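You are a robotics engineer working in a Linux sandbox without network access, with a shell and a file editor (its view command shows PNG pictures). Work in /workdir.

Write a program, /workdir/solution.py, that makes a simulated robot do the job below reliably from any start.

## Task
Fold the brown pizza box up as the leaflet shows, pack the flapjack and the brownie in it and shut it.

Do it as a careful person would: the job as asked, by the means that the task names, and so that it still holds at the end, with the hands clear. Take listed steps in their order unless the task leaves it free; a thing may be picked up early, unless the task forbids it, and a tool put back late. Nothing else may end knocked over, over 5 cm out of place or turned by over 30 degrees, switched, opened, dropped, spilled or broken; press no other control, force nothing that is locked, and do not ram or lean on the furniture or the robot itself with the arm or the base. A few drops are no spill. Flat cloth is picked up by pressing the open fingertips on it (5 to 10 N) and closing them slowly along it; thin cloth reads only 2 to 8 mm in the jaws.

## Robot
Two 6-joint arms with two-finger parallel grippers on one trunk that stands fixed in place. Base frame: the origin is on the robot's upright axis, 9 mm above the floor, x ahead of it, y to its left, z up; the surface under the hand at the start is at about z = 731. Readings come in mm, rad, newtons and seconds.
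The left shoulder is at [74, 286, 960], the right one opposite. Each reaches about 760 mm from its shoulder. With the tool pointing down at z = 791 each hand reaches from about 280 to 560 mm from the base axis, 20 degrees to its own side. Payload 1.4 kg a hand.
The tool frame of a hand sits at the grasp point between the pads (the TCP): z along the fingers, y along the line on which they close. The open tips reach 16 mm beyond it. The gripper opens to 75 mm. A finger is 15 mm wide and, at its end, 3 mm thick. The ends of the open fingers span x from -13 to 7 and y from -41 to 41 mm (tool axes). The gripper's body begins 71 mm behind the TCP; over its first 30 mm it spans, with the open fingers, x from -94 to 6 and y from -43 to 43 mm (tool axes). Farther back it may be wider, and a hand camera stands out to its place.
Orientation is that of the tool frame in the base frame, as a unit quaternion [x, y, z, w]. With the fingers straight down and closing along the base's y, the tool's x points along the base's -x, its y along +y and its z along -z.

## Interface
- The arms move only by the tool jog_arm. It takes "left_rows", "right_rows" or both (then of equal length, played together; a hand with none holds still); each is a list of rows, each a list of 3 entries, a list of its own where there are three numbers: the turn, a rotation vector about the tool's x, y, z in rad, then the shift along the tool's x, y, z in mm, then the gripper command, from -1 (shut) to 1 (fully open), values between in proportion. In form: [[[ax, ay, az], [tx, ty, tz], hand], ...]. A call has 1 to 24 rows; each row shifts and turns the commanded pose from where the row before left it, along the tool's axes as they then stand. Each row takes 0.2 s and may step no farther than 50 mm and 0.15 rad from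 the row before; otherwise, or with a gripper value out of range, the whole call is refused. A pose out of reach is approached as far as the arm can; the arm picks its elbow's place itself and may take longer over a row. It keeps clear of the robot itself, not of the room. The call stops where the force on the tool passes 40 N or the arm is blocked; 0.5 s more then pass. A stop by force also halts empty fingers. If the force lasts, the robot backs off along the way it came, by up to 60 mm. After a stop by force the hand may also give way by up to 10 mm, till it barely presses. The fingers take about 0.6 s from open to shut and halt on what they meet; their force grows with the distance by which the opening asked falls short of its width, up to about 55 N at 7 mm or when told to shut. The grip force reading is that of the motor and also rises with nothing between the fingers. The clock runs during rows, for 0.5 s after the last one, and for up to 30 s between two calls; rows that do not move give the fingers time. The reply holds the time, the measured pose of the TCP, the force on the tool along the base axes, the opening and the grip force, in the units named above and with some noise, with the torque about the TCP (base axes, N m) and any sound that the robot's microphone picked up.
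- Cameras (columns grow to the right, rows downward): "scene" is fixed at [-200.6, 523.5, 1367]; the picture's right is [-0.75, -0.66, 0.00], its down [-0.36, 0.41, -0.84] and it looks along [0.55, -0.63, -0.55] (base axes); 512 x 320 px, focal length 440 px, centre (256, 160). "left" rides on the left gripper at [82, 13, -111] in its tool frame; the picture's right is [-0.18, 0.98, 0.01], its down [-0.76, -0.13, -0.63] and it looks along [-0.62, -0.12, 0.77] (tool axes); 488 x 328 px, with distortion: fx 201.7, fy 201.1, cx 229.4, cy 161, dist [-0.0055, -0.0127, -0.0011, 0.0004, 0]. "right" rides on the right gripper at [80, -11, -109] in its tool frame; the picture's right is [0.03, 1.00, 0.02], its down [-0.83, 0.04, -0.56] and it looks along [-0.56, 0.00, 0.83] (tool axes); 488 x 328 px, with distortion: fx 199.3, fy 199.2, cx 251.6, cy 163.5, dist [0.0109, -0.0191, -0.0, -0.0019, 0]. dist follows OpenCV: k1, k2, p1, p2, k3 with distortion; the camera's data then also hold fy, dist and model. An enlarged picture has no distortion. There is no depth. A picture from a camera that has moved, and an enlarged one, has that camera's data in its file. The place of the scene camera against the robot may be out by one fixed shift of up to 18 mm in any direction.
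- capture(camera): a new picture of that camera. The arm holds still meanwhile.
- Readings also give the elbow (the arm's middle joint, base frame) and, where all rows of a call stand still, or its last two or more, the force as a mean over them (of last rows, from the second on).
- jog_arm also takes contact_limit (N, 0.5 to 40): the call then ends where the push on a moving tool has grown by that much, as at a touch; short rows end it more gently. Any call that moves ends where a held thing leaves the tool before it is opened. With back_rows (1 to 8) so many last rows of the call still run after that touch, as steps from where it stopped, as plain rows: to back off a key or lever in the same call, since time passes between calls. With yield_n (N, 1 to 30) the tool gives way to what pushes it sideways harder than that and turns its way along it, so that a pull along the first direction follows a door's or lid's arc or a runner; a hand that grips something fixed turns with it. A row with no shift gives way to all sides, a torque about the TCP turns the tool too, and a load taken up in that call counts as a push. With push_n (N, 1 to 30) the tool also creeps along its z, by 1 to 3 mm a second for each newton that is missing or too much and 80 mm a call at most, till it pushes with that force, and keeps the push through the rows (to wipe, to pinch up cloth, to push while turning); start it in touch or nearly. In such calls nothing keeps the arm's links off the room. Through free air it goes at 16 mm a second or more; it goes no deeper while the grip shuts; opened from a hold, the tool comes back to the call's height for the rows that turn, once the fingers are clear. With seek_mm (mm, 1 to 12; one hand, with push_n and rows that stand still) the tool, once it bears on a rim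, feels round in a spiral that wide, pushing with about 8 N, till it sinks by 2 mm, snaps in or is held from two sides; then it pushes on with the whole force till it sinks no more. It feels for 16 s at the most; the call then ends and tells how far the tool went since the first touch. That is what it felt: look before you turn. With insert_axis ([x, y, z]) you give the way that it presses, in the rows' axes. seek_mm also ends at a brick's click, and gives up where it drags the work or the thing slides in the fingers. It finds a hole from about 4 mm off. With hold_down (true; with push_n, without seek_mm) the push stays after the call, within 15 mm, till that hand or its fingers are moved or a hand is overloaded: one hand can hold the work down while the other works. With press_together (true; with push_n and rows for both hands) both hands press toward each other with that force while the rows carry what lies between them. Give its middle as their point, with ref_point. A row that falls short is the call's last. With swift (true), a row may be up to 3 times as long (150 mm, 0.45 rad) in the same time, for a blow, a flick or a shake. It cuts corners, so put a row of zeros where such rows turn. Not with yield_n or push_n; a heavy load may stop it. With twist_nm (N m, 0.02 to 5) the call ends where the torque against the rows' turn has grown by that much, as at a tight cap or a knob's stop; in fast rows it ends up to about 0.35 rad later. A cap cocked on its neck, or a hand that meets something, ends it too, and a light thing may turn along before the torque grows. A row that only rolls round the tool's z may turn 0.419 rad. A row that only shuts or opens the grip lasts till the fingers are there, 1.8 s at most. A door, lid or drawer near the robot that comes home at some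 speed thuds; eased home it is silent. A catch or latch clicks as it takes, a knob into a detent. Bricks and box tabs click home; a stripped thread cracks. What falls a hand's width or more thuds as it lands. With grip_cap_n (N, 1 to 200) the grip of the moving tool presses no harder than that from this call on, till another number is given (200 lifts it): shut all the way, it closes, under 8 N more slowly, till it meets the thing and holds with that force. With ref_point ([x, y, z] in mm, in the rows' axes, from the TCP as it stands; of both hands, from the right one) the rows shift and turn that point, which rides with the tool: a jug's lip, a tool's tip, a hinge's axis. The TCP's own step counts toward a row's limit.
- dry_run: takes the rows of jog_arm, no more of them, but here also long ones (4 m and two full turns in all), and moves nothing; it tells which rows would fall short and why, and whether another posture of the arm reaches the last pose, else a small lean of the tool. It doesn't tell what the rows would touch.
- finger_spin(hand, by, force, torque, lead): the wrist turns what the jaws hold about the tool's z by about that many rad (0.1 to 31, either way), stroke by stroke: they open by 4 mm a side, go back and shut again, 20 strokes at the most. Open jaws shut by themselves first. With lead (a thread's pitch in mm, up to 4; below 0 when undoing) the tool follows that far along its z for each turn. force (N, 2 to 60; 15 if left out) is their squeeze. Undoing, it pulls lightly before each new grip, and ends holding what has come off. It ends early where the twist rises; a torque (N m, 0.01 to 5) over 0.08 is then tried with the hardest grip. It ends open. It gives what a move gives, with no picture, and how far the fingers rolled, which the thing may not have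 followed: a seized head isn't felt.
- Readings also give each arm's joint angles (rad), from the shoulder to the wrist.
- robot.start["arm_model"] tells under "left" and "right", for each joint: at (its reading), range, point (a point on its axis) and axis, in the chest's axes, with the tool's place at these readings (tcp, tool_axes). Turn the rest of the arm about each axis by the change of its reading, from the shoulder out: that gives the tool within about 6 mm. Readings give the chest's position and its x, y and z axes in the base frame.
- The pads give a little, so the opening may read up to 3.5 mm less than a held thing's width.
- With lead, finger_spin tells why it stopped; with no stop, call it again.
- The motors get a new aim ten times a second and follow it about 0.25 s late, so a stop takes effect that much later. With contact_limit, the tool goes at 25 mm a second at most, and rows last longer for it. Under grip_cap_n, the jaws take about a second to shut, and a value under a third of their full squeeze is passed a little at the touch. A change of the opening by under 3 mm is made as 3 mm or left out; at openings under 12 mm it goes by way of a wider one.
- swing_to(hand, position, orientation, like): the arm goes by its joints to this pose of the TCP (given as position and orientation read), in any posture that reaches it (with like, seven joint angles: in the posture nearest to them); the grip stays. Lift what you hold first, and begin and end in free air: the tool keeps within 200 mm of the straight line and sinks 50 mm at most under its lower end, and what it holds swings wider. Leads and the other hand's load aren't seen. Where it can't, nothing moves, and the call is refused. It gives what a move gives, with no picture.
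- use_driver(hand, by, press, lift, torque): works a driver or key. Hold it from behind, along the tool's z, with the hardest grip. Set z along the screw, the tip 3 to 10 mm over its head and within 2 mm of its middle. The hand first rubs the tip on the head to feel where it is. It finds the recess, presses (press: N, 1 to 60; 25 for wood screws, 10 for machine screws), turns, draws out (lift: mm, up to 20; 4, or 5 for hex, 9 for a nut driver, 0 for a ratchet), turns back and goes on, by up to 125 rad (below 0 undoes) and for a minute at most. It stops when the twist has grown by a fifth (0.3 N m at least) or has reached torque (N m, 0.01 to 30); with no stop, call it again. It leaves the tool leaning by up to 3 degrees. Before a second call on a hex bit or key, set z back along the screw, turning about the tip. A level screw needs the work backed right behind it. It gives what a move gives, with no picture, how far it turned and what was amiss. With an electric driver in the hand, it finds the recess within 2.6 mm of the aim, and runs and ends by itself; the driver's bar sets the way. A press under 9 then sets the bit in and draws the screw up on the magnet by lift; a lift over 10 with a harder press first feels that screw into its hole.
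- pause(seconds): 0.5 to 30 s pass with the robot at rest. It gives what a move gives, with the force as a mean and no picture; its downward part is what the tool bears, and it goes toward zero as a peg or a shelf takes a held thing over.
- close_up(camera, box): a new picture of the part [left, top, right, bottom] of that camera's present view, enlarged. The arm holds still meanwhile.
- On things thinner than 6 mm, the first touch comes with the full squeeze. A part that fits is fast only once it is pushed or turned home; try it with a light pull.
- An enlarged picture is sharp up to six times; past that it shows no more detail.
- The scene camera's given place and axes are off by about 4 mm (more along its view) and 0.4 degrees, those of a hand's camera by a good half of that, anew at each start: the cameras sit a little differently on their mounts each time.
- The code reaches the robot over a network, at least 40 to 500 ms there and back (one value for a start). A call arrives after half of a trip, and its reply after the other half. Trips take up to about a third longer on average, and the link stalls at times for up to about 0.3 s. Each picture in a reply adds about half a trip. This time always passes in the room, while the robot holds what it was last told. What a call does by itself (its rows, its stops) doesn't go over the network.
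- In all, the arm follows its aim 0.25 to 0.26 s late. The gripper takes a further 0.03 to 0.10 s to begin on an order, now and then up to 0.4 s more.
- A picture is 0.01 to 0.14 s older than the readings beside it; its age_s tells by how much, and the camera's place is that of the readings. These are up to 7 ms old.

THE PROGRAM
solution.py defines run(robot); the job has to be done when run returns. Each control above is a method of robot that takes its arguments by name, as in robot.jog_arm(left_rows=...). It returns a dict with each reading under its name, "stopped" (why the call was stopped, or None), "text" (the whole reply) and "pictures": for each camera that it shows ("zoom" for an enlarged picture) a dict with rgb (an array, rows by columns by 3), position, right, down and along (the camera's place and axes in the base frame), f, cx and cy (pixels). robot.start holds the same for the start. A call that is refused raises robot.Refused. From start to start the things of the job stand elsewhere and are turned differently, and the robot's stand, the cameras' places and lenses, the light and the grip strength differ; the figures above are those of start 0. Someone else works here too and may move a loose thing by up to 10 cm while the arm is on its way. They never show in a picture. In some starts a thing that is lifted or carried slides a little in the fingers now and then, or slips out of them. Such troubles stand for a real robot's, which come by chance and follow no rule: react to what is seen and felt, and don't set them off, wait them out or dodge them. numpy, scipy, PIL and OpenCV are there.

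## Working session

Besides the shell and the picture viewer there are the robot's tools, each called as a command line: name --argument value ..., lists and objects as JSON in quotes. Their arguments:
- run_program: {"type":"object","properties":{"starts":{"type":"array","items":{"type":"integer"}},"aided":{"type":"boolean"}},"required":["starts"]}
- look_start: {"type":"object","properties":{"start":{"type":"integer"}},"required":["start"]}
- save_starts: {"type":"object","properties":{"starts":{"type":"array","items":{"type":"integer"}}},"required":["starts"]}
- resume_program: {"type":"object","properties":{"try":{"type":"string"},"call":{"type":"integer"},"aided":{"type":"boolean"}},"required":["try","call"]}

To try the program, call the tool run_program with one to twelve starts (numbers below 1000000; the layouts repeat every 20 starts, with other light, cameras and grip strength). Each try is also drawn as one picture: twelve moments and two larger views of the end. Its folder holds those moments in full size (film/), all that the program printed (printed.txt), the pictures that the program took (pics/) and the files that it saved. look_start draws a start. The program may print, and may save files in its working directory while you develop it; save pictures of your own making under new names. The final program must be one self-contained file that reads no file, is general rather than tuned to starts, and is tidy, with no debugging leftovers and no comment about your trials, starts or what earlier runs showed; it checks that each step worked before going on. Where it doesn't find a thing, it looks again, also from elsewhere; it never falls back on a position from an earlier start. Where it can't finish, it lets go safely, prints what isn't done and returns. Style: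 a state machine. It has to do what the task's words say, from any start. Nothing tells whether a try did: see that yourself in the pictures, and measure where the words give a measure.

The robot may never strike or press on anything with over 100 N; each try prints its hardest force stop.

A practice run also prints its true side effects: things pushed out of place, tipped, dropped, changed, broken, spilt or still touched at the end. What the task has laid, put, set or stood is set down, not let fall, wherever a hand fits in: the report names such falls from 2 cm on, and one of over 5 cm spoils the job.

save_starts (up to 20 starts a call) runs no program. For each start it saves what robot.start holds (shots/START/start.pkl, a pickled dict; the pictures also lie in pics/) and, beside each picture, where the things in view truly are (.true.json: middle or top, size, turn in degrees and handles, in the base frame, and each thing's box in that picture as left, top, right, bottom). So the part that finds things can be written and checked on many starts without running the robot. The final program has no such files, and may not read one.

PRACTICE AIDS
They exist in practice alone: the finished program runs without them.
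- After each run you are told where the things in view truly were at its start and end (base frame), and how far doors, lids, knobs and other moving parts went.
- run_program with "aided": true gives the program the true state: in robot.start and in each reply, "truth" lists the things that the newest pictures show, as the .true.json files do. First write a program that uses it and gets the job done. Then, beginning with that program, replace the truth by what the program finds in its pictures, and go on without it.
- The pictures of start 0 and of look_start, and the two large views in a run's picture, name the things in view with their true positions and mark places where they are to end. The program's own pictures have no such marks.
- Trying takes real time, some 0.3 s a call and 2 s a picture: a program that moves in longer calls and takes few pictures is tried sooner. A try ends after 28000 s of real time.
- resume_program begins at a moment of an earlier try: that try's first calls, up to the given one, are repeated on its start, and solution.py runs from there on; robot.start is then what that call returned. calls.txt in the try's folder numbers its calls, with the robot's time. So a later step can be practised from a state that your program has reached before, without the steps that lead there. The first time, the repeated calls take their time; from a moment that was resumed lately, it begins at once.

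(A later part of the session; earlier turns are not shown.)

```bash
cd /workdir && cat dev/look.py dev/job.py
```

```text
from rig import *  #DEV

DOWNWARD = np.diag([1.0, -1.0, -1.0])
SIGHT = np.array([-0.3, 0.0, 0.954])        # from a hand's camera into the free part of its picture
BOARD = 10.0
APEXES = np.array([[5.2, -38.6, 15.0], [5.2, 38.6, 15.0]])


def take_picture(rig, arm):
    return prepare(rig.robot.capture(camera=arm.side)["pictures"][arm.side])


def viewpoints(rig, arm, target, distance, slants=(0, 20)):
    """Joint angles at which a hand has room and sees a point, the upright ones first."""
    parked = arm_spheres(rig.other(arm), PARKED, FULL_OPEN)
    inward = unit((arm.chain.points[0] - target) * [1, 1, 0])
    for lean, slant, heading in product((0, 20, 40), slants, sorted(range(0, 360, 30), key=lambda h: abs(h - 180))):
        R = (turn(np.radians(lean) * np.cross(UP, inward)) @ turn([0, 0, np.radians(heading)])
             @ turn([0, np.radians(slant), 0]) @ DOWNWARD)
        q = arm.joints_for(frame(R, target - R @ (arm.lens[:3, 3] + distance * SIGHT)))
        if max((R @ SIGHT)[2], R[2, 2]) < -0.72 and arm.chain.margin(q) > 0.15:
            spheres = arm_spheres(arm, q, FULL_OPEN)
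            if not rig.cramp(spheres) and sphere_gap(spheres, parked) > 70:
                yield q


def view(rig, arm, q):
    """A picture from these joint angles, with the other arm out of the way."""
    rig.park(rig.other(arm))
    rig.travel(arm, q)
    return take_picture(rig, arm)


def overviews(rig, arm, spots, distance):
    """Pictures from high above some places on the table."""
    for spot in spots:
        q = next(viewpoints(rig, arm, np.array([*spot, TABLE]), distance, (0, -15)), None)
        if q is not None:
            yield view(rig, arm, q)


def find_box(rig):
    """Searches the whole work place for the box as far as it has been folded."""
    for arm, spots in ((rig.right, [(340, -210), (400, -120), (330, -330)]), (rig.left, [(350, 0)])):
        for picture in overviews(rig, arm, spots, 400):
            camera = arm.pose() @ arm.lens
            known = [name for name in PANELS if name not in carried_by(rig.former)]
            ends = folded(visible_lines(rig.angles, np.array([-100, -60, 380.0]), known), rig.angles)
            places = search(picture, camera, ends[::1 + len(ends) // 100] + TABLE * UP, np.arange(200, 560, 8.0),
                            np.arange(-370, 60, 8.0), np.radians(np.arange(-64, 65, 2.0)), 6)
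            rig.box_moved(6, 0.03, places[0])
            rig.box_moved(3, 0.01, max(places, key=lambda at: (rig.measure(arm, picture, at)[0].match - 0.3).sum()))
            if rig.take_in(arm, picture):
                return
    raise Trouble("the box is not to be seen")


def clarity(rig, arm, q):
    """How well the angles of the creases that were worked on would show from these joint angles."""
    eye = (inverse(rig.box()) @ arm.corrected(q) @ arm.lens)[:3, 3]
    pieces = visible_lines(rig.angles, eye, carried_by(rig.former))
    rays = unit(folded(pieces, rig.angles) - eye)
    sideways = unit(np.cross(rays[:, 0], rays[:, 1]))
    slopes = np.array([np.einsum("nj,nkj->n", sideways, unit(folded(pieces, {**rig.angles, name: rig.angles[name] + 1}) - eye))
                       for name in rig.former])
    return np.linalg.slogdet(np.eye(len(slopes)) + 1e6 * slopes @ slopes.T)[1] / len(slopes)


def inspect(rig, arm):
    """Measures where the box now is, and the angles of the creases that were worked on."""
    rig.box_moved(5, 0.035)
    frames = panel_frames(rig.angles)
    middles = [apply(frames[name], [*np.mean(PANELS[name][3], 0), 0]) for name in rig.former or ["floor"]]
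    target = apply(rig.box(), 0.8 * np.mean(middles, 0))
    views = list(viewpoints(rig, arm, target, 250))
    worth = [(clarity(rig, arm, q) if rig.former else 0) - 0.3 * np.abs(q - arm.q).max() for q in views]
    tried = []
    for q in (views[i] for i in np.argsort(worth)[::-1]):
        if len(tried) < 3 and all(np.abs(q - other).max() > 0.6 for other in tried):
            tried.append(q)
            if rig.take_in(arm, view(rig, arm, q)):
                return
    find_box(rig)


def approach(rig, arm, way):
    """Takes a hand over a waypoint, and makes sure from there that the box still is where it was."""
    was = rig.box()
    rig.hover(arm, way)
    if not rig.take_in(arm, take_picture(rig, arm)):
        inspect(rig, arm)
        if np.abs(twist(inverse(was) @ rig.box()) * [0, 0, 150, 1, 1, 0]).max() > 8:
            raise Trouble("the box has been moved")
        rig.hover(arm, way)


def fingertip_picture(rig, arm):
    whole = rig.robot.start["pictures"][arm.side]
    pixels = to_pixels(whole, apply(inverse(arm.lens), APEXES))
    size = np.array(whole["rgb"].shape[1::-1])
    part = np.r_[np.clip(pixels.min(0) - 22, 0, size - 40), np.clip(pixels.max(0) + 22, 40, size)]
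    return rig.robot.close_up(camera=arm.side, box=part.astype(int).tolist())["pictures"]["zoom"]


def find_lens(arm, pictures):
    """The camera's place on the hand, by where enlarged pictures on different grounds show the open fingertips."""
    ys, zs = np.arange(-9, 9, 0.1), np.arange(9, -12, -0.1)
    rays = []
    for tip in APEXES:
        grid = apply(inverse(arm.mount), tip + np.stack(np.broadcast_arrays(0, ys[None], zs[:, None]), -1))
        red = np.max([cv2.remap(p["rgb"][..., 0], to_pixels(p, grid).astype(np.float32), None, cv2.INTER_LINEAR)
                      for p in pictures], 0)
        low, high = np.percentile(red[-30:], 8), np.median(red[:60])
        labels, _ = ndimage.label(red < (low + high) / 2)
        finger = labels == labels[-1, red[-1].argmin()]
        top = finger.any(1).argmax()
        if high < 1.8 * low + 10 or not 5 < top < len(zs) - 30 or finger[top + 12].sum() > 50:
            return None
        rays.append(unit(tip + [0, ys[finger[top + 12]].mean(), zs[top]] - arm.mount[:3, 3]))
    square = [np.eye(3) - np.outer(ray, ray) for ray in rays]
    lens = np.linalg.solve(sum(square) + 0.02 * np.eye(3),
                           sum(A @ tip for A, tip in zip(square, APEXES)) + 0.02 * arm.mount[:3, 3])
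    debug("lens", arm.side, lens - arm.mount[:3, 3])  #DEV
    return lens if np.linalg.norm(lens - arm.mount[:3, 3]) < 9 else None


def calibrate(rig, arm):
    """Learns an arm's errors by looking at the blank, each time from where the hand's pose is least sure."""
    def doubt(q):
        H = rig.predict(arm, q, np.zeros(6), len(rig.places) - 1)[1] * np.c_[[60, 60, 60, 1, 1, 1]]
        return np.trace(H @ rig.covariance @ H.T)

    def views(distance):
        spots = apply(rig.box(), [(0, v, 0) for v in ((70, -50, -190) if arm is rig.right else (150, 50, -60))])
        return [q for spot in spots for q in viewpoints(rig, arm, spot, distance, (-15, 10))]

    def next_view(choice):
        rig.travel(arm, choice.pop(int(np.argmax([doubt(q) for q in choice]))))

    def look():
        if not rig.take_in(arm, take_picture(rig, arm)):
            find_box(rig)
            rig.park(rig.other(arm))

    rig.park(rig.other(arm))
    far, tips, lens = views(270), [], None
    while lens is None and len(tips) < 5:
        next_view(far)
        tips.append(fingertip_picture(rig, arm))
        look()
        lens = find_lens(arm, tips[-2:]) if len(tips) > 1 else None
    if lens is not None:
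        for sight in rig.sights:
            if sight[0] is arm:
                sight[4][:] = sight[4] @ frame(origin=arm.lens[:3, 3] - lens)
        arm.lens[:3, 3] = lens
    near = views(215)
    for _ in range(4):
        next_view(near)
        look()


def largest_patch(mask, xs, ys, height, inset=0.0):
    """The block that stands on the table over the largest patch in a top view, if there is a large one."""
    labels, _ = ndimage.label(ndimage.binary_closing(ndimage.binary_opening(mask, iterations=2), iterations=4))
    i, j = np.nonzero(labels == 1 + np.bincount(labels.ravel(), minlength=2)[1:].argmax())
    if len(i) < 500:
        return None
    middle, size, yaw = cv2.minAreaRect(np.c_[xs[i], ys[j]].astype(np.float32))
    return Block(lying(*middle, np.radians(yaw), TABLE), np.r_[np.divide(size, 2) - inset, height])


def find_board(rig):
    """The block that the board fills with the bars on it."""
    xs, ys = np.arange(170, 680, 4.0), np.arange(-120, 480, 4.0)
    for picture in overviews(rig, rig.left, [(370, 160), (460, 200), (300, 250), (400, 60), (420, 330)], 400):
        red = top_view(picture, redness(picture), rig.left.pose() @ rig.left.lens, frame(origin=(TABLE + BOARD) * UP), xs, ys)
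        record(rig, picture, rig.left.pose() @ rig.left.lens, kind='board')  #DEV
        board = largest_patch(red < -0.15, xs, ys, BOARD + BAR[2])
        if board:
            return board
    raise Trouble("the board with the bars is not to be seen")


def find_leaflet(picture, camera):
    """The block behind the leaning leaflet, by the foot and the left edge of its white page."""
    xs, ys, yaws = np.arange(420, 720, 4.0), np.arange(-440, -120, 4.0), np.radians(np.arange(-30, 31, 2.0))
    upward, warm = np.array([0.5, 0, 0.866]), redness(picture, BLUE)
    pairs = ([((-7, -s, 0), 8 * upward - (0, s, 0)) for s in np.linspace(10, 280, 14)]
             + [(s * upward + (0, 6, 0), s * upward - (0, 6, 0)) for s in np.linspace(10, 110, 7)])

    def contrast(yaw, pair):
        off, on = (top_view(picture, warm, camera, frame(origin=apply(lying(0, 0, yaw, TABLE), p)), xs, ys) for p in pair)
        return np.clip(off - on, -0.05, 0.25)

    scores = np.array([np.mean([contrast(yaw, pair) for pair in pairs], 0) for yaw in yaws])
    k, i, j = np.unravel_index(ndimage.gaussian_filter(scores, 0.7).argmax(), scores.shape)
    debug("leaflet", xs[i], ys[j], round(np.degrees(yaws[k])), scores[k, i, j].round(2))  #DEV
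    half = np.array([60, 210, 153])
    pose = lying(xs[i], ys[j], yaws[k], TABLE) @ frame(turn([0, np.pi / 6, 0])) @ frame(origin=half * [1, -1, 1])
    return Block(pose, half) if scores[k, i, j] > 0.09 else None


def find_things(rig):
    """What stands round the box: beyond it the leaflet and the yellow cloth, if they are near, and the board."""
    picture = next(overviews(rig, rig.right, [(560, -260), (500, -260)], 400))
    camera = rig.right.pose() @ rig.right.lens
    record(rig, picture, camera, kind='things')  #DEV
    xs, ys = np.arange(420, 760, 4.0), np.arange(-300, 140, 4.0)
    yellow = top_view(picture, redness(picture, BLUE), camera, frame(origin=(TABLE + 10) * UP), xs, ys) > 0.4
    things = {"leaflet": find_leaflet(picture, camera), "cloth": largest_patch(yellow, xs, ys, 45, 22),
              "board": find_board(rig)}
    return {name: block for name, block in things.items() if block}
from fold import *  #DEV
from pack import *  #DEV
from collections import Counter
from functools import partial

MOST_TURNS = 16
MOST_MOVES = 4
PRIES = ((12, 2.5), (10, 3.5), (14, 1.5), (12, 3), (15, 2.5), (9, 2))       # grip force and lean, try by try

# Where the box's floor (x, y, yaw) leaves the hands most room for each kind of work, and what is far from there.
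FLAT_SPOT, WALLS_SPOT, LID_SPOT = (350, -170, 0), (378, -160, 0.05), (372, -80, 0.09)
FAR = np.array([15, 50, 0.1])

# For each panel that is bent over: where along it the hand may work, and where the other one may hold the blank.
GRIPS = {
    "side+": ((-30, -55), [(-45, 60)]),
    "side-": ((-30, -55), [(25, 60), (0, 75)]),
    "wing+": ((25, 0), [(-45, -195), (-45, -175)]),
    "wing-": ((25, 0, -20), [(35, -180), (15, -170)]),
    "flap": ((0, 25), [(-35, -200), (-35, -185)]),
}


class Job:
    """The state machine. A state goes by what was last measured: it gives True if its step is done, and otherwise
    makes one stroke toward that and measures again."""

    def __init__(self, robot):
        self.rig = Rig(robot)
        self.nearest, self.strokes = None, Counter()
        self.state, self.turns, self.upset = 0, 0, False

    STATES = (
        ("survey", "find the box and the board"),
        ("sides", "fold up the sides"),
        ("ears", "fold in the ears"),
        ("front_wall", "fold up the front wall"),
        ("inner_wall", "roll in the inner wall and lock its tabs"),
        ("lid_edges", "fold up the lid's wings and flap"),
        ("back_wall", "fold up the back wall"),
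        ("pack", "pack the flapjack and the brownie"),
        ("shut", "shut the lid"),
    )

    def run(self):
        while self.state < len(self.STATES) and self.turns < MOST_TURNS:
            self.turns += 1
            turn_begins(self)  #DEV
            try:
                if self.upset:
                    self.recover()
                if getattr(self, self.STATES[self.state][0])():
                    self.state, self.turns = self.state + 1, 0
                    stage_done(self)  #DEV
            except (Trouble, self.rig.robot.Refused) as trouble:
                troubled(trouble)  #DEV
                print("While trying to %s: %s" % (self.STATES[self.state][1], trouble))
                self.upset = True
        self.finish()

    def recover(self):
        for arm in self.rig.arms:
            self.rig.back_out(arm)
        if self.state:
            inspect(self.rig, self.rig.right)
        self.upset = False

    def finish(self):
        for move, arm in product((self.rig.back_out, self.rig.park)[not self.upset:], self.rig.arms):
            try:
                move(arm)
            except (Trouble, self.rig.robot.Refused) as trouble:
                print("While clearing the hands: %s" % trouble)
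        undone = [words for _, words in self.STATES[self.state:]]
        print("Not done: %s." % "; ".join(undone) if undone else "The box is folded, packed and shut.")

    # Helpers of the states

    def roomier_place(self, stroke, slide, spot):
        """A place near the spot with clearly more room for a stroke, if that is needed and the box can get there.
        Its floor never comes much nearer to the table's edge than the blank lay."""
        rig, here = self.rig, self.rig.places[-1]
        best, least, tried = None, rig.rehearse(stroke, here) - 3, [here]
        yaws = np.radians(np.arange(-24, 17, 4)) if slide is carry_box else here[2:]
        places = np.array(list(product(range(300, 421, 10), range(-260, -39, 20), yaws)))
        for place in places[np.linalg.norm((places - spot) / FAR, axis=1).argsort()]:
            if least < (2 if best is None else 3) or len(tried) > 30:
                break
            new = np.linalg.norm((place - tried) / FAR, axis=1).min() > 0.9
            if new and place[0] > self.nearest + 55 and rig.can_slide(place):
                tried.append(place)
                lack = rig.rehearse(stroke, place)
                if lack < least and rig.rehearse(partial(slide, rig, place), here) < 8:
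                    best, least = place, lack
        if len(tried) > 1: debug("! place", stroke.func.__name__, place_of(rig.box()).round(), None if best is None else best * [1, 1, 57.3], round(least, 1), len(tried))  #DEV
        return best

    def work(self, spot, looker, stroke, *arguments):
        """Makes a stroke and measures what it did. Where the hands lack room for it, the box is moved instead."""
        rig, stroke = self.rig, partial(stroke, self.rig, *arguments)
        slide = carry_box if rig.angles["side+"] > 60 else drag_box
        place = self.roomier_place(stroke, slide, spot) if self.strokes["move", self.state] < MOST_MOVES else None
        if place is None:
            self.strokes[(stroke.func, *arguments[:1])] += 1
            stroke()
        else:
            self.strokes["move", self.state] += 1
            slide(rig, place)
        inspect(rig, looker if place is None else rig.right)

    def pry(self, spot, name):
        self.work(spot, self.rig.right, pry_up, name, *PRIES[self.strokes[pry_up, name] % len(PRIES)])

    def stands(self, spot, name, least, angles, dwells):
        """Gives whether a panel rests at least this steeply, and else bends it, farther and longer each time."""
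        rig, bends = self.rig, self.strokes[bend_over, name]
        if rig.angles[name] >= least - 2 * np.clip(bends - 1, 0, 4):
            return True
        if rig.angles[name] < 13:
            self.pry(spot, name)
        else:
            nth = min(bends, len(angles) - 1) if rig.angles[name] > 0.6 * least else 0
            self.work(spot, rig.right, bend_over, name, *GRIPS[name], angles[nth], dwells[nth])
        return False

    # States

    def survey(self):
        rig = self.rig
        find_box(rig)
        calibrate(rig, rig.right)
        calibrate(rig, rig.left)
        rig.things = find_things(rig)
        self.nearest = apply(rig.box(), [(-SIDE_END, v, 0) for v in (-EAR_V, EAR_V)])[:, 0].min()
        return True

    def sides(self):
        return all(self.stands(spot, name, 76, (147, 150), (60, 150))
                   for spot, name in ((FLAT_SPOT, "side+"), (WALLS_SPOT, "side-")))

    def ears(self):
        rig = self.rig
        for name in ("back ear+", "back ear-", "front ear+", "front ear-"):
            if rig.angles[name] < 66:
                arm = rig.right if "back" in name else rig.left
                self.work(WALLS_SPOT, arm, tuck_ear, name, arm, min(145 + 8 * self.strokes[tuck_ear, name], 161))
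                return False
        return True

    def front_wall(self):
        rig = self.rig
        if rig.angles["front"] > 45:
            return True
        height = Stance(rig, "front").on_edge(front_shape(rig), 0)[1]
        if height < 6.5:
            self.pry(WALLS_SPOT, "inner")
        else:
            self.work(WALLS_SPOT, rig.left, lift_front if height < 24 else raise_front)
        return False

    def inner_wall(self):
        if self.rig.rigid:
            return True
        self.work(LID_SPOT, self.rig.left, roll_and_lock)
        return False

    def lid_edges(self):
        return (all(self.stands(LID_SPOT, name, 88, (163, 168), (10, 60)) for name in ("wing+", "wing-"))
                and self.stands(LID_SPOT, "flap", 50, (120, 132, 144), (0, 0, 0)))

    def back_wall(self):
        rig = self.rig
        if rig.angles["back"] > 22:
            return True
        self.work(LID_SPOT, rig.left, lift_lid if lid_end(rig)[1] < 30 else raise_back)
        return False

    def pack(self):
        rig = self.rig
        bars = find_bars(rig)
        loose = [bar for bar in bars if not any(lies_in(rig, bar, slot) for slot in SLOTS)]
        if not loose:
            return True
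        free = next(slot for slot in SLOTS if not any(lies_in(rig, bar, slot) for bar in bars))
        self.work(LID_SPOT, rig.left, pack_bar, free, loose[0])
        return False

    def shut(self):
        rig = self.rig
        if rig.angles["back"] > 78 and abs(rig.angles["back"] + rig.angles["lid"] - 182) < 6:
            return True
        self.work(LID_SPOT, rig.left, shut_lid)
        return False


def run(robot):
    Job(robot).run()
```

```bash
cd /workdir && cat dev/fold.py
```

```text
from look import *  #DEV

CREASE_MOMENT = 200.0       # N mm that it takes to bend a long crease
TILTS = (0, 10, -10, 20, -20, 30, -30, 40, -40)
FRONT = ("front", "top", "inner")
LOCKED = FRONT + ("side+", "side-", "front ear+", "front ear-")
WALL = SIDE_END - SIDE_U
SHUT = 1.0
HEEL = np.array([-94.0, 0.0, -71.0])        # the corner of the gripper's body


def depth_of(name):
    _, point, direction, outline = PANELS[name]
    return np.sort((np.array(outline) - point) @ direction)[-5 if name == "inner" else -1]


def sprung_back(angle):
    """About where a crease comes to rest after it was bent so far."""
    return 0.57 * (angle - 8)


def on_panel(radius, angle):
    """Place (outward from the crease, above the table) on the outer face of a panel at this angle."""
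    return polar(radius, angle) + CARD / 2 * np.array([sin(angle), 1 - cos(angle)])


class Stance:
    """A way for a hand to stand astride a crease that lies on the table, with an outer and an inner finger."""

    def __init__(self, rig, name, along=0, tilt=0, facing=1, lean=0):
        self.rig, self.name, self.along, self.tilt, self.facing, self.lean = rig, name, along, tilt, facing, lean

    def __repr__(self): return str((self.name, self.along, self.tilt, self.facing, self.lean))  #DEV

    def axes(self):
        """Outward, up and along the crease, from the table under it."""
        _, point, direction, _ = PANELS[self.name]
        out = np.array([*direction, 0.0])
        along = np.cross(out, UP)
        return self.rig.box() @ frame(np.c_[out, UP, along], np.r_[point, 0] + self.along * np.abs(along))

    def finger(self, width, which=1):
        """The lower inner corner of the outer (1) or inner (-1) fingertip, in the hand's axes."""
        return TIP + [-5 * np.sign(self.tilt * self.facing), which * self.facing * width / 2, 0]

    def way(self, place, lean, width, push=(0, 0), which=1, opening=None, step=5.0, touch=None):
        """That fingertip at a place (outward, up), the hand's top leaning outward by some degrees."""
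        axes, at = self.axes(), self.finger(width, which)
        y, z = self.facing * np.array([cos(lean), -sin(lean), 0]), -np.array([sin(lean), cos(lean), 0])
        R = np.c_[np.cross(y, z), y, z] @ turn([0, np.radians(self.tilt) * self.facing, 0])
        return Way(axes @ frame(R, np.r_[place, 0] - R @ at), width if opening is None else opening,
                   axes[:3, :2] @ push, step, at, touch)

    def leading(self, place, push=(0, 0), step=5.0, width=SHUT):
        """The back of the inner fingertip at a place."""
        return self.way(place + np.array([2.5, 0]), self.lean, width, push, -1, step=step)

    def swing_axes(self, angle):
        """Onward, toward the crease and along it, for a panel at this angle."""
        return self.axes()[:3, :3] @ turn([0, 0, np.radians(angle + 90)])

    def on_edge(self, shape, bite):
        """The place that lies a bite past the inner wall's edge, for these angles of the three front creases."""
        T = inverse(self.axes()) @ self.rig.box() @ panel_frames(dict(zip(FRONT, shape)))["inner"]
        return apply(T, (0, INNER_END, 0))[:2] - polar(bite, max(90 - self.lean, sum(shape)))


def stances(rig, name, alongs=(0,), leans=(0,)):
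    return [Stance(rig, name, along, tilt, facing, lean)
            for tilt, lean, along, facing in product(TILTS, leans, alongs, (1, -1))]


def pressing_pose(rig, place, heading, tilt, facing, height=CARD):
    """Both open fingertips on a place of the blank, the hand's top tilted toward a heading."""
    back = np.array([cos(heading), sin(heading), 0])
    z = -cos(tilt) * UP - sin(tilt) * back
    y = facing * np.cross(UP, back)
    R = np.c_[np.cross(y, z), y, z]
    return rig.box() @ frame(R, np.r_[place, height] - R @ (TIP - [4 * facing * (tilt > 0), 0, 0]))


def pressing_options(arm, places):
    sign = 1 if arm.side == "left" else -1
    return [(place, sign * heading, tilt, facing) for tilt, place, heading, facing
            in product((0, 15, 30, 38, 45), places, (90, 115, 65, 140, 40, 180), (1, -1))]


def press_down(rig, arm, way):
    rig.go(arm, Way(frame(origin=12 * UP) @ way.pose, step=15), Way(way.pose, step=4),
           Way(way.pose, push=-4 * UP, step=2), Way(way.pose, push=way.push[:3], step=8))


def take_stand(rig, arm, plan, options, places, force, angles=None):
    """Brings the working hand over its first waypoint and has the other one press the box down at one of the
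    places, out of the way of the panels at these angles. Gives the option that was chosen."""
    def hold(option):
        return [Way(pressing_pose(rig, *option), 50, -force * UP, touch=()), Way(pressing_pose(rig, *option, 85), 50)]

    holder = rig.other(arm)
    with rig.supposing(angles or {}):
        option, holding = rig.choose_both(arm, plan, options, hold, pressing_options(holder, places))
    approach(rig, arm, plan(option)[0])
    rig.hover(holder, hold(holding)[0], first=False)
    press_down(rig, holder, hold(holding)[0])
    return option


def drag_box(rig, to):
    """Slides the flat blank toward a place with the open fingertips pressed on its floor."""
    arm = rig.right

    def plan(option):
        shift = lying(*to, TABLE) @ inverse(rig.box())
        pose, above = pressing_pose(rig, *option), pressing_pose(rig, *option, 85)
        return [Way(pose, FULL_OPEN, -14 * UP, touch=()), Way(shift @ pose, FULL_OPEN, -14 * UP, on_box=True),
                Way(above, FULL_OPEN), Way(shift @ above, FULL_OPEN, on_box=True)]

    option = rig.choose(arm, plan, pressing_options(arm, [(0, -40), (0, 0), (40, -40)]))
    approach(rig, arm, plan(option)[0])
    first, last = plan(option)[:2]
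    press_down(rig, arm, first)
    before, path = apply(arm.pose(), TIP), last.pose[:3, 3] - first.pose[:3, 3] + (1e-3, 0, 0)
    shares = np.linspace(0, 1, int(np.linalg.norm(path) / 35) + 2)[1:]
    axes = np.c_[unit(path), np.cross(UP, unit(path)), UP]
    rig.follow(arm, [Way(blend(first.pose, last.pose, share), step=5) for share in shares], [axes] * len(shares),
               (0, -5, -14), (14, 5, -14), (2, 0, -14), 3)
    rig.box_moved(5, 0.05, rig.places[-1] + (apply(arm.pose(), TIP) - before) * [1, 1, 0])
    rig.lift_off(arm)


def carry_box(rig, to):
    """Takes the box by its standing far side and slides it to a place (x, y, yaw)."""
    arm = rig.right

    def plan(stance):
        shift = lying(*to, TABLE) @ inverse(rig.box())
        there = [stance.way((20 + sin(stance.lean) * height, height), stance.lean, 40, step=10) for height in (85, 20)]
        return there + [Way(shift @ way.pose, 40, on_box=True) for way in there]

    stance = rig.choose(arm, plan, stances(rig, "side+", (0, -20, 20), (5,)))
    approach(rig, arm, plan(stance)[0])
    _, first, _, last = plan(stance)
    rig.go(arm, first, grip_cap_n=200)
    rig.trim(arm, 2)
    rig.go(arm, Way(first.pose, SHUT, step=4), rest=3)
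    hold, raised = inverse(arm.pose()) @ rig.box(), frame(origin=4 * UP)
    rig.go(arm, Way(raised @ first.pose, step=2), Way(raised @ last.pose, step=5))
    rig.trim(arm, 2)
    moved = arm.pose() @ hold
    rig.box_moved(4, 0.03, [*moved[:2, 3], np.arctan2(moved[1, 0], moved[0, 0])])
    rig.go(arm, Way(last.pose, step=2), Way(last.pose, 40, step=4))
    rig.lift_off(arm)


def pry_up(rig, name, grip, lean):
    """Lifts a flat panel's edge off the table: the inner finger holds the blank down, the outer one pinches
    the edge, and the hand rolls about the inner one."""
    arm, depth, load = rig.right, depth_of(name), (-1.5, -26)
    foot = (depth + 6 - FULL_OPEN, CARD)

    def pinching(stance, lean, span, push=load, step=4.5):
        return stance.way(foot, lean, span, push, -1, depth - 2, step)

    def rolled(stance, angle, span):
        reach = on_panel(depth, angle) - (depth - span, CARD)
        return pinching(stance, -np.degrees(np.arctan2(reach[1], reach[0])), np.linalg.norm(reach))

    def plan(stance):
        return [stance.way(foot, lean, FULL_OPEN, (0, load[1]), -1, step=8, touch=()), rolled(stance, 45, 69),
                stance.way((foot[0], 85), lean, FULL_OPEN, which=-1)]

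    stance = rig.choose(arm, plan, stances(rig, name, (0,) if name == "inner" else (0, -25, 25)))
    approach(rig, arm, plan(stance)[0])
    rig.expect({name: 20})
    rig.go(arm, stance.way((foot[0], 10), lean, FULL_OPEN, which=-1, step=12))
    rig.trim(arm)
    rig.go(arm, stance.way(foot, lean, FULL_OPEN, which=-1, step=3), plan(stance)[0])
    rig.go(arm, pinching(stance, lean, 71, step=100), rest=5, grip_cap_n=grip)
    span, caught = arm.width, arm.width > depth + 5
    debug("pry", name, grip, lean, span)  #DEV
    ways = [rolled(stance, angle, span) for angle in (15, 30, 45, 45)] if caught else []
    ways = slow(rig, arm, stance, ways)  #DEV
    rig.go(arm, *ways, pinching(stance, -25 * caught, span - 5, (0, -4), 12),
           stance.way((foot[0], 8), -25 * caught, FULL_OPEN, which=-1))
    rig.lift_off(arm)


def bend_over(rig, name, alongs, holds, to_angle, dwell):
    """Pushes a panel whose edge is off the table round its crease and keeps it there for some seconds,
    while the other hand holds the blank."""
    arm, depth, begin, width = rig.right, depth_of(name), rig.angles[name], 45
    bite = min(depth * sin(begin), 14)

    def at(stance, angle, push=0.0):
        place = on_panel(depth, angle) - (0, bite) if angle < 80 else on_panel(depth - 13, angle)
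        return stance.way(place, stance.lean, width, polar(push, angle + 90))

    def behind(stance, height):
        return stance.way((depth * cos(begin) + 7, height), stance.lean, width, step=12)

    def plan(stance):
        return [behind(stance, 85), at(stance, begin, 6), at(stance, 90, 8), at(stance, to_angle, 14)]

    stance = take_stand(rig, arm, plan, stances(rig, name, alongs, (12, 5)), holds, 18)
    rig.expect({name: max(sprung_back(to_angle), begin + 5)})
    low = depth * sin(begin) - bite
    rig.go(arm, behind(stance, low + 6))
    rig.trim(arm, 1.5)
    rig.go(arm, stance.way((depth * cos(begin) + 2, low), stance.lean, width, (0, -2 * (low < 2))))
    angles = np.linspace(to_angle, begin + 8, max(int((to_angle - begin) / 16), 0) + 1)[::-1]
    rig.follow(arm, [at(stance, angle) for angle in angles], map(stance.swing_axes, angles),
               (3, 0, -2), (20, 4, 2), (CREASE_MOMENT / depth, 3 * (begin < 50), 0))
    debug("bent", name, watch(rig))  #DEV
    rig.wait(dwell)
    rig.go(arm, *[at(stance, angle) for angle in np.linspace(to_angle, 0.48 * to_angle + 8, 4)])
    rig.lift_off(arm)
    rig.lift_off(rig.other(arm))


def ear_way(rig, name, angle, heading, tilt, lift=0.0):
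    """Shut fingertips against the outer face of an ear that stands on its side wall."""
    _, (u, v), (_, end), _ = PANELS[name]
    T = panel_frames({**rig.angles, name: angle})[name]
    tip = apply(T, [np.sign(u) * (SIDE_U + 27), v + end * 36, -5])
    z = -cos(tilt) * UP - sin(tilt) * np.array([0, end, 0])
    y = unit(np.cross(z, [cos(heading), sin(heading), 0]))
    R = np.c_[np.cross(y, z), y, z]
    return Way(rig.box() @ frame(R, tip + lift * UP - R @ (TIP + [3, 0, 0])), SHUT, step=7)


def tuck_ear(rig, name, arm, to_angle):
    """Swings an ear into the box while the other hand holds it."""
    angles = [*np.linspace(rig.angles[name] - 20, to_angle, 9), to_angle - 25, to_angle - 50]

    def plan(option):
        return [ear_way(rig, name, angles[0], *option, 55)] + [ear_way(rig, name, a, *option) for a in angles[:9:4]]

    outward = 0 if name.endswith("+") else 180
    options = [(outward + off, tilt) for tilt in (0, 15, 25) for off in (0, 30, -30, 60, -60, 90, -90, 135, -135, 180)]
    option = take_stand(rig, arm, plan, options, [(0, -55 * PANELS[name][2][1])], 12)
    rig.expect({name: sprung_back(to_angle)})
    ways = [ear_way(rig, name, angle, *option) for angle in angles]
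    rig.go(arm, *ways[:9], grip_cap_n=200)
    rig.trim(arm, 3)
    debug("ear", name, watch(rig))  #DEV
    rig.go(arm, *ways[9:])
    rig.lift_off(arm)
    rig.lift_off(rig.other(arm))


def front_shape(rig):
    return [rig.angles[name] for name in FRONT]


def rolling(stance, shape, force=0.0):
    """The inner finger on the inner wall, and the outer one clear behind the front wall."""
    place = stance.on_edge(shape, 10)
    return stance.leading(place, polar(force, sum(shape) + 90), width=max((12 - place[0]) / cos(stance.lean), SHUT))


def heeled(stance):
    """Both walls pinched near one end, the hand tilted so that its heel lies on their ridge."""
    return Way(Stance(stance.rig, "front", stance.along, 27).way((1.5, 12), 0, 10).pose, 9, step=3, on_box=True)


def stand_before_front(rig, locking=False):
    def plan(stance):
        ways = [stance.leading((110, 85)), stance.leading(stance.on_edge(shape, 0) + (10, 0)),
                rolling(stance, (60, 20, 20)), rolling(stance, (95, 10, 20)), rolling(stance, (100, 30, 30))]
        return ways + [rolling(stance, (82, 44, 58), 12), rolling(stance, (88, 52, 104), 6), stance.way((2, 17), 0, 18),
                       heeled(stance)] * locking

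    shape = front_shape(rig)
    options = stances(rig, "front", leans=(24,))
    if locking:
        options = [Stance(rig, "front", along, tilt, 1, 24) for tilt, along in product((0, 7, -7), (-55, -45, -62))]
    return take_stand(rig, rig.left, plan, options, [(0, -45), (-25, -45), (0, -125)], 16, dict.fromkeys(FRONT, 90))


def lift_front(rig):
    """Takes the inner wall's edge, which is just off the table, and lifts the whole front by it."""
    arm, stance = rig.left, stand_before_front(rig)
    edge = stance.on_edge(front_shape(rig), 0)[0]
    rig.expect({"front": 16, "top": 5, "inner": rig.angles["inner"]})
    rig.go(arm, stance.leading((edge + 10, 8), step=12), grip_cap_n=200)
    rig.trim(arm, 1.5)
    rig.go(arm, stance.leading((edge + 3, 1), (0, -2)), stance.leading((edge + 1, 1), (-3, 0)))
    angles = (10, 20, 30, 40, 50)
    rig.follow(arm, [stance.leading(polar(edge - 1 - angle / 12, angle)) for angle in angles],
               map(stance.swing_axes, angles), (1, 0, -2), (8, 3, 2), (2, 2, 0))
    rig.go(arm, stance.leading(polar(100, 30)), stance.leading((115, 30)))
    rig.lift_off(arm)
    rig.lift_off(rig.right)


def raise_front(rig):
    """Pushes the front wall upright by the inner wall, and curls the two creases on top of it."""
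    arm, stance = rig.left, stand_before_front(rig)
    touch = stance.on_edge(front_shape(rig), 11)
    shapes = [(25, 8, 18), (42, 8, 18), (60, 8, 18), (78, 8, 18), (94, 10, 20), (99, 24, 26), (100, 38, 34)]
    shapes = [shape for shape in shapes if shape[0] > min(rig.angles["front"] + 5, 90)]
    rig.expect({"front": 58, "top": 20, "inner": 22})
    rig.go(arm, stance.leading(touch + (8, 0), step=12), grip_cap_n=200)
    rig.trim(arm, 1.5)
    rig.go(arm, stance.leading(touch, (-1.5, 0)))
    rig.follow(arm, [stance.leading(stance.on_edge(shape, 11)) for shape in shapes],
               [stance.swing_axes(sum(shape)) for shape in shapes], (1, -3, -2), (9, 1.5, 2), (2, 1, 0))
    rig.go(arm, stance.leading((0, 88)), stance.leading((50, 80)), stance.leading((70, 95)))
    rig.lift_off(arm, 120)
    rig.lift_off(rig.right)


def roll_and_lock(rig):
    """Rolls the inner wall down over the ears, pinches both walls together, and presses on their ridge with the
    gripper's heel till the tabs click into their slots."""
    arm, stance = rig.left, stand_before_front(rig, True)
    touch = stance.on_edge(front_shape(rig), 10)
    shapes = [(70, 26, 26), (78, 33, 35), (81, 39, 46), (82, 44, 58), (83, 46, 74), (85, 48, 89), (88, 52, 104)]
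    shapes = [shape for shape in shapes if sum(shape) > min(sum(front_shape(rig)), 200)]
    rig.expect({"front": 62, "top": 30, "inner": 55})
    rig.go(arm, stance.leading(touch + (10, 4), step=12), grip_cap_n=200)
    rig.trim(arm, 1.5)
    rolled = rig.follow(arm, [rolling(stance, shape) for shape in shapes],
                        [stance.swing_axes(sum(shape)) for shape in shapes], (1, 0, -2), (20, 2.5, 2), (3, 0.5, 0))
    rig.heard = ""
    if rolled == len(shapes):
        rig.go(arm, stance.way((6, 17), 8, 22, (0, -1), step=3))
        rig.go(arm, stance.way((1.5, 15), 0, 10, (-1, 0), opening=9), rest=4)
        tell(rig, 'pinched', arm)  #DEV
        rig.lift_off(rig.right)
        rig.go(arm, heeled(stance))
        for force in range(5, 36, 5):
            if "click" not in rig.heard:
                rig.go(arm, Way(heeled(stance).pose, 9, -min(force, 32) * UP, 5, HEEL), rest=2)
                tell(rig, 'F %d' % force, arm)  #DEV
        if "click" in rig.heard:
            rig.angles, rig.former, rig.rigid = {**rig.angles, **dict.fromkeys(LOCKED, 90.0)}, {}, LOCKED
        rig.go(arm, heeled(stance), stance.way((1.5, 15), 0, 10, opening=9), stance.way((8, 20), 0, 24), rest=3)
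    else:
        rig.go(arm, *[rolling(stance, shape) for shape in shapes[rolled::-1]], stance.leading(touch + (15, 10)))
    rig.lift_off(arm, 115)
    rig.lift_off(rig.right)


def lid_end(rig, radius=LID_V - FLAP_V, lid=None):
    """A place on the lid, from the back wall's foot."""
    back = rig.angles["back"]
    return polar(WALL, back) + polar(radius, back + (rig.angles["lid"] if lid is None else lid))


def lift_lid(rig):
    """Swings the flat lid up by the overhang of its flap, so that its end stays off the table."""
    radius = LID_V - FLAP_V + 0.45 * depth_of("flap") * cos(rig.angles["flap"])

    def plan(stance):
        return ([stance.leading((250, 85), step=12), stance.leading((250, 9), step=12), stance.leading((WALL + radius + 4, 8))]
                + [stance.leading(lid_end(rig, radius, lid), step=10) for lid in (7, 18, 30, 42, 54, 64)])

    stance = take_stand(rig, rig.right, plan, stances(rig, "back", leans=(54, 46)), [(0, 12)], 14)
    ways = plan(stance)
    rig.expect({"lid": 20, "back": 0})
    rig.go(rig.right, ways[1], grip_cap_n=200)
    rig.trim(rig.right, 1.5)
    rig.go(rig.right, *ways[2:])
    debug("lid", watch(rig))  #DEV
    rig.go(rig.right, *ways[-2:3:-1], stance.leading((250, 60), step=10), ways[0])
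    rig.lift_off(rig.left)


def raise_back(rig):
    """Reaches under the lid with shut fingers, wedges them under its crease and pushes the back wall upright."""
    arm, begin = rig.right, rig.angles["back"]

    def plan(stance):
        return [stance.leading((255, 85)), stance.leading((235, 14)), stance.leading((50, 5)),
                stance.leading(on_panel(40, 92), (-8, 0))]

    stance = take_stand(rig, arm, plan, stances(rig, "back", leans=(54, 50)), [(0, 12), (0, 40)], 22, {"back": 90, "lid": 3})
    rig.expect({"back": 33, "lid": 22})
    under = [(WALL, 0) + polar(*place) for place in ((147, 5), (145, 25), (135, 45), (110, 62), (25, 62))]
    rig.go(arm, stance.leading((250, 14), step=15), *[stance.leading(place, step=14) for place in under], grip_cap_n=200)
    if begin < 8:
        rig.trim(arm, 1.5)
        rig.go(arm, stance.way((56, 0), stance.lean, SHUT, (0, -3)), stance.way((51, 0), stance.lean, SHUT, (-6, -2), step=4))
    angles = [angle for angle in (10, 22, 36, 50, 64, 78, 92) if angle > min(begin, 60)]
    rig.follow(arm, [stance.leading(polar(50, a) + (0, 3) if a < 30 else on_panel(44, a)) for a in angles],
               map(stance.swing_axes, angles), (2, 1, -2), (11, 6, 2), (4, 6, 0))
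    rig.wait(10)
    rig.go(arm, stance.leading(polar(44, 60), step=8), stance.leading((70, 35), step=12), stance.leading((215, 80), step=20))
    rig.lift_off(rig.left)


def shut_lid(rig):
    """The right hand pushes the back wall upright with one finger and lays the lid over with the other. The left
    one backs the box meanwhile, then pushes the flap in behind the front wall, and the lid is pressed home."""
    left, right = rig.arms
    behind = max(lid_end(rig)[0] + 45, 110)

    def backing(stance):
        return [stance.leading((16, 85)), stance.leading((16, 32), step=12), stance.way((20, 56), 12, SHUT)]

    def closing(stance):
        return [stance.way((behind, 85), 50, 30), stance.way((behind, 30), stance.lean, 30, step=14),
                stance.way((2, 36), stance.lean, FULL_OPEN), stance.way((2, 36), 10, FULL_OPEN, (-6, -10))]

    def laid_over(lean, push):
        way = back.way((1, 37), lean, FULL_OPEN, push)
        return Way(way.pose, FULL_OPEN, way.push[:3], 5, back.finger(FULL_OPEN, -1))

    with rig.supposing({"back": 90, "lid": 90}):
        front, back = rig.choose_both(left, backing, stances(rig, "front", leans=(38,)),
                                      closing, stances(rig, "back", leans=(66, 58)))
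    approach(rig, left, backing(front)[0])
    rig.travel(right, right.joints_for(closing(back)[0].pose), 30)
    rig.expect({"back": 88, "lid": 93, "flap": 85})
    rig.go(left, backing(front)[1], grip_cap_n=200)
    rig.trim(left, 2)
    rig.go(left, front.leading((1, 32), (-1, 0)))
    rig.go(right, closing(back)[1], back.way((110, 30), back.lean, 30, step=12),
           *[back.way((out, 30), back.lean, FULL_OPEN, step=8) for out in (110, 45)], grip_cap_n=200)
    rig.go(right, *[back.way(on_panel(37, a), back.lean, FULL_OPEN, polar(a / 18, a + 90), step=3) for a in (55, 70, 82, 92)])
    tell(rig, 'upright', right)  #DEV
    rig.go(right, *[back.way((1, 37), lean, FULL_OPEN, (-6, 0), step=4) for lean in (48, 34, 20)], rest=3)
    rig.go(right, back.way((1, 37), 20, FULL_OPEN, (-1, 0)))
    tell(rig, 'eased', right)  #DEV
    rig.go(left, front.leading((18, 36)))
    front.lean = 12
    rig.go(left, front.leading((22, 56)))
    rig.trim(left, 1.5)
    snap(rig, (0, 40, 50), 200)  #DEV
    rig.follow(left, [front.leading((out, 56)) for out in (8, 0, -6, -11)], [front.swing_axes(90)] * 4,
               (0, -1, -2), (8, 1, 2), (1, 0, 0), 2.5)
    tell(rig, 'pushed', left)  #DEV
    snap(rig, (0, 40, 50), 200)  #DEV
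    for lean, force in ((16, 2), (13, 5)):
        rig.go(right, laid_over(lean, (-3, -force)))
    tell(rig, 'pressed', right)  #DEV
    rig.go(left, front.leading((-8, 56)), front.leading((15, 58)))
    for force in (5, 8):
        rig.go(right, laid_over(8, (-1, -force)))
    tell(rig, 'home', right)  #DEV
    rig.go(right, back.way((1, 37), 8, FULL_OPEN), back.way((12, 45), 8, FULL_OPEN))
    rig.lift_off(right, 110)
    rig.lift_off(left, 110)
    rig.wait(5)
```

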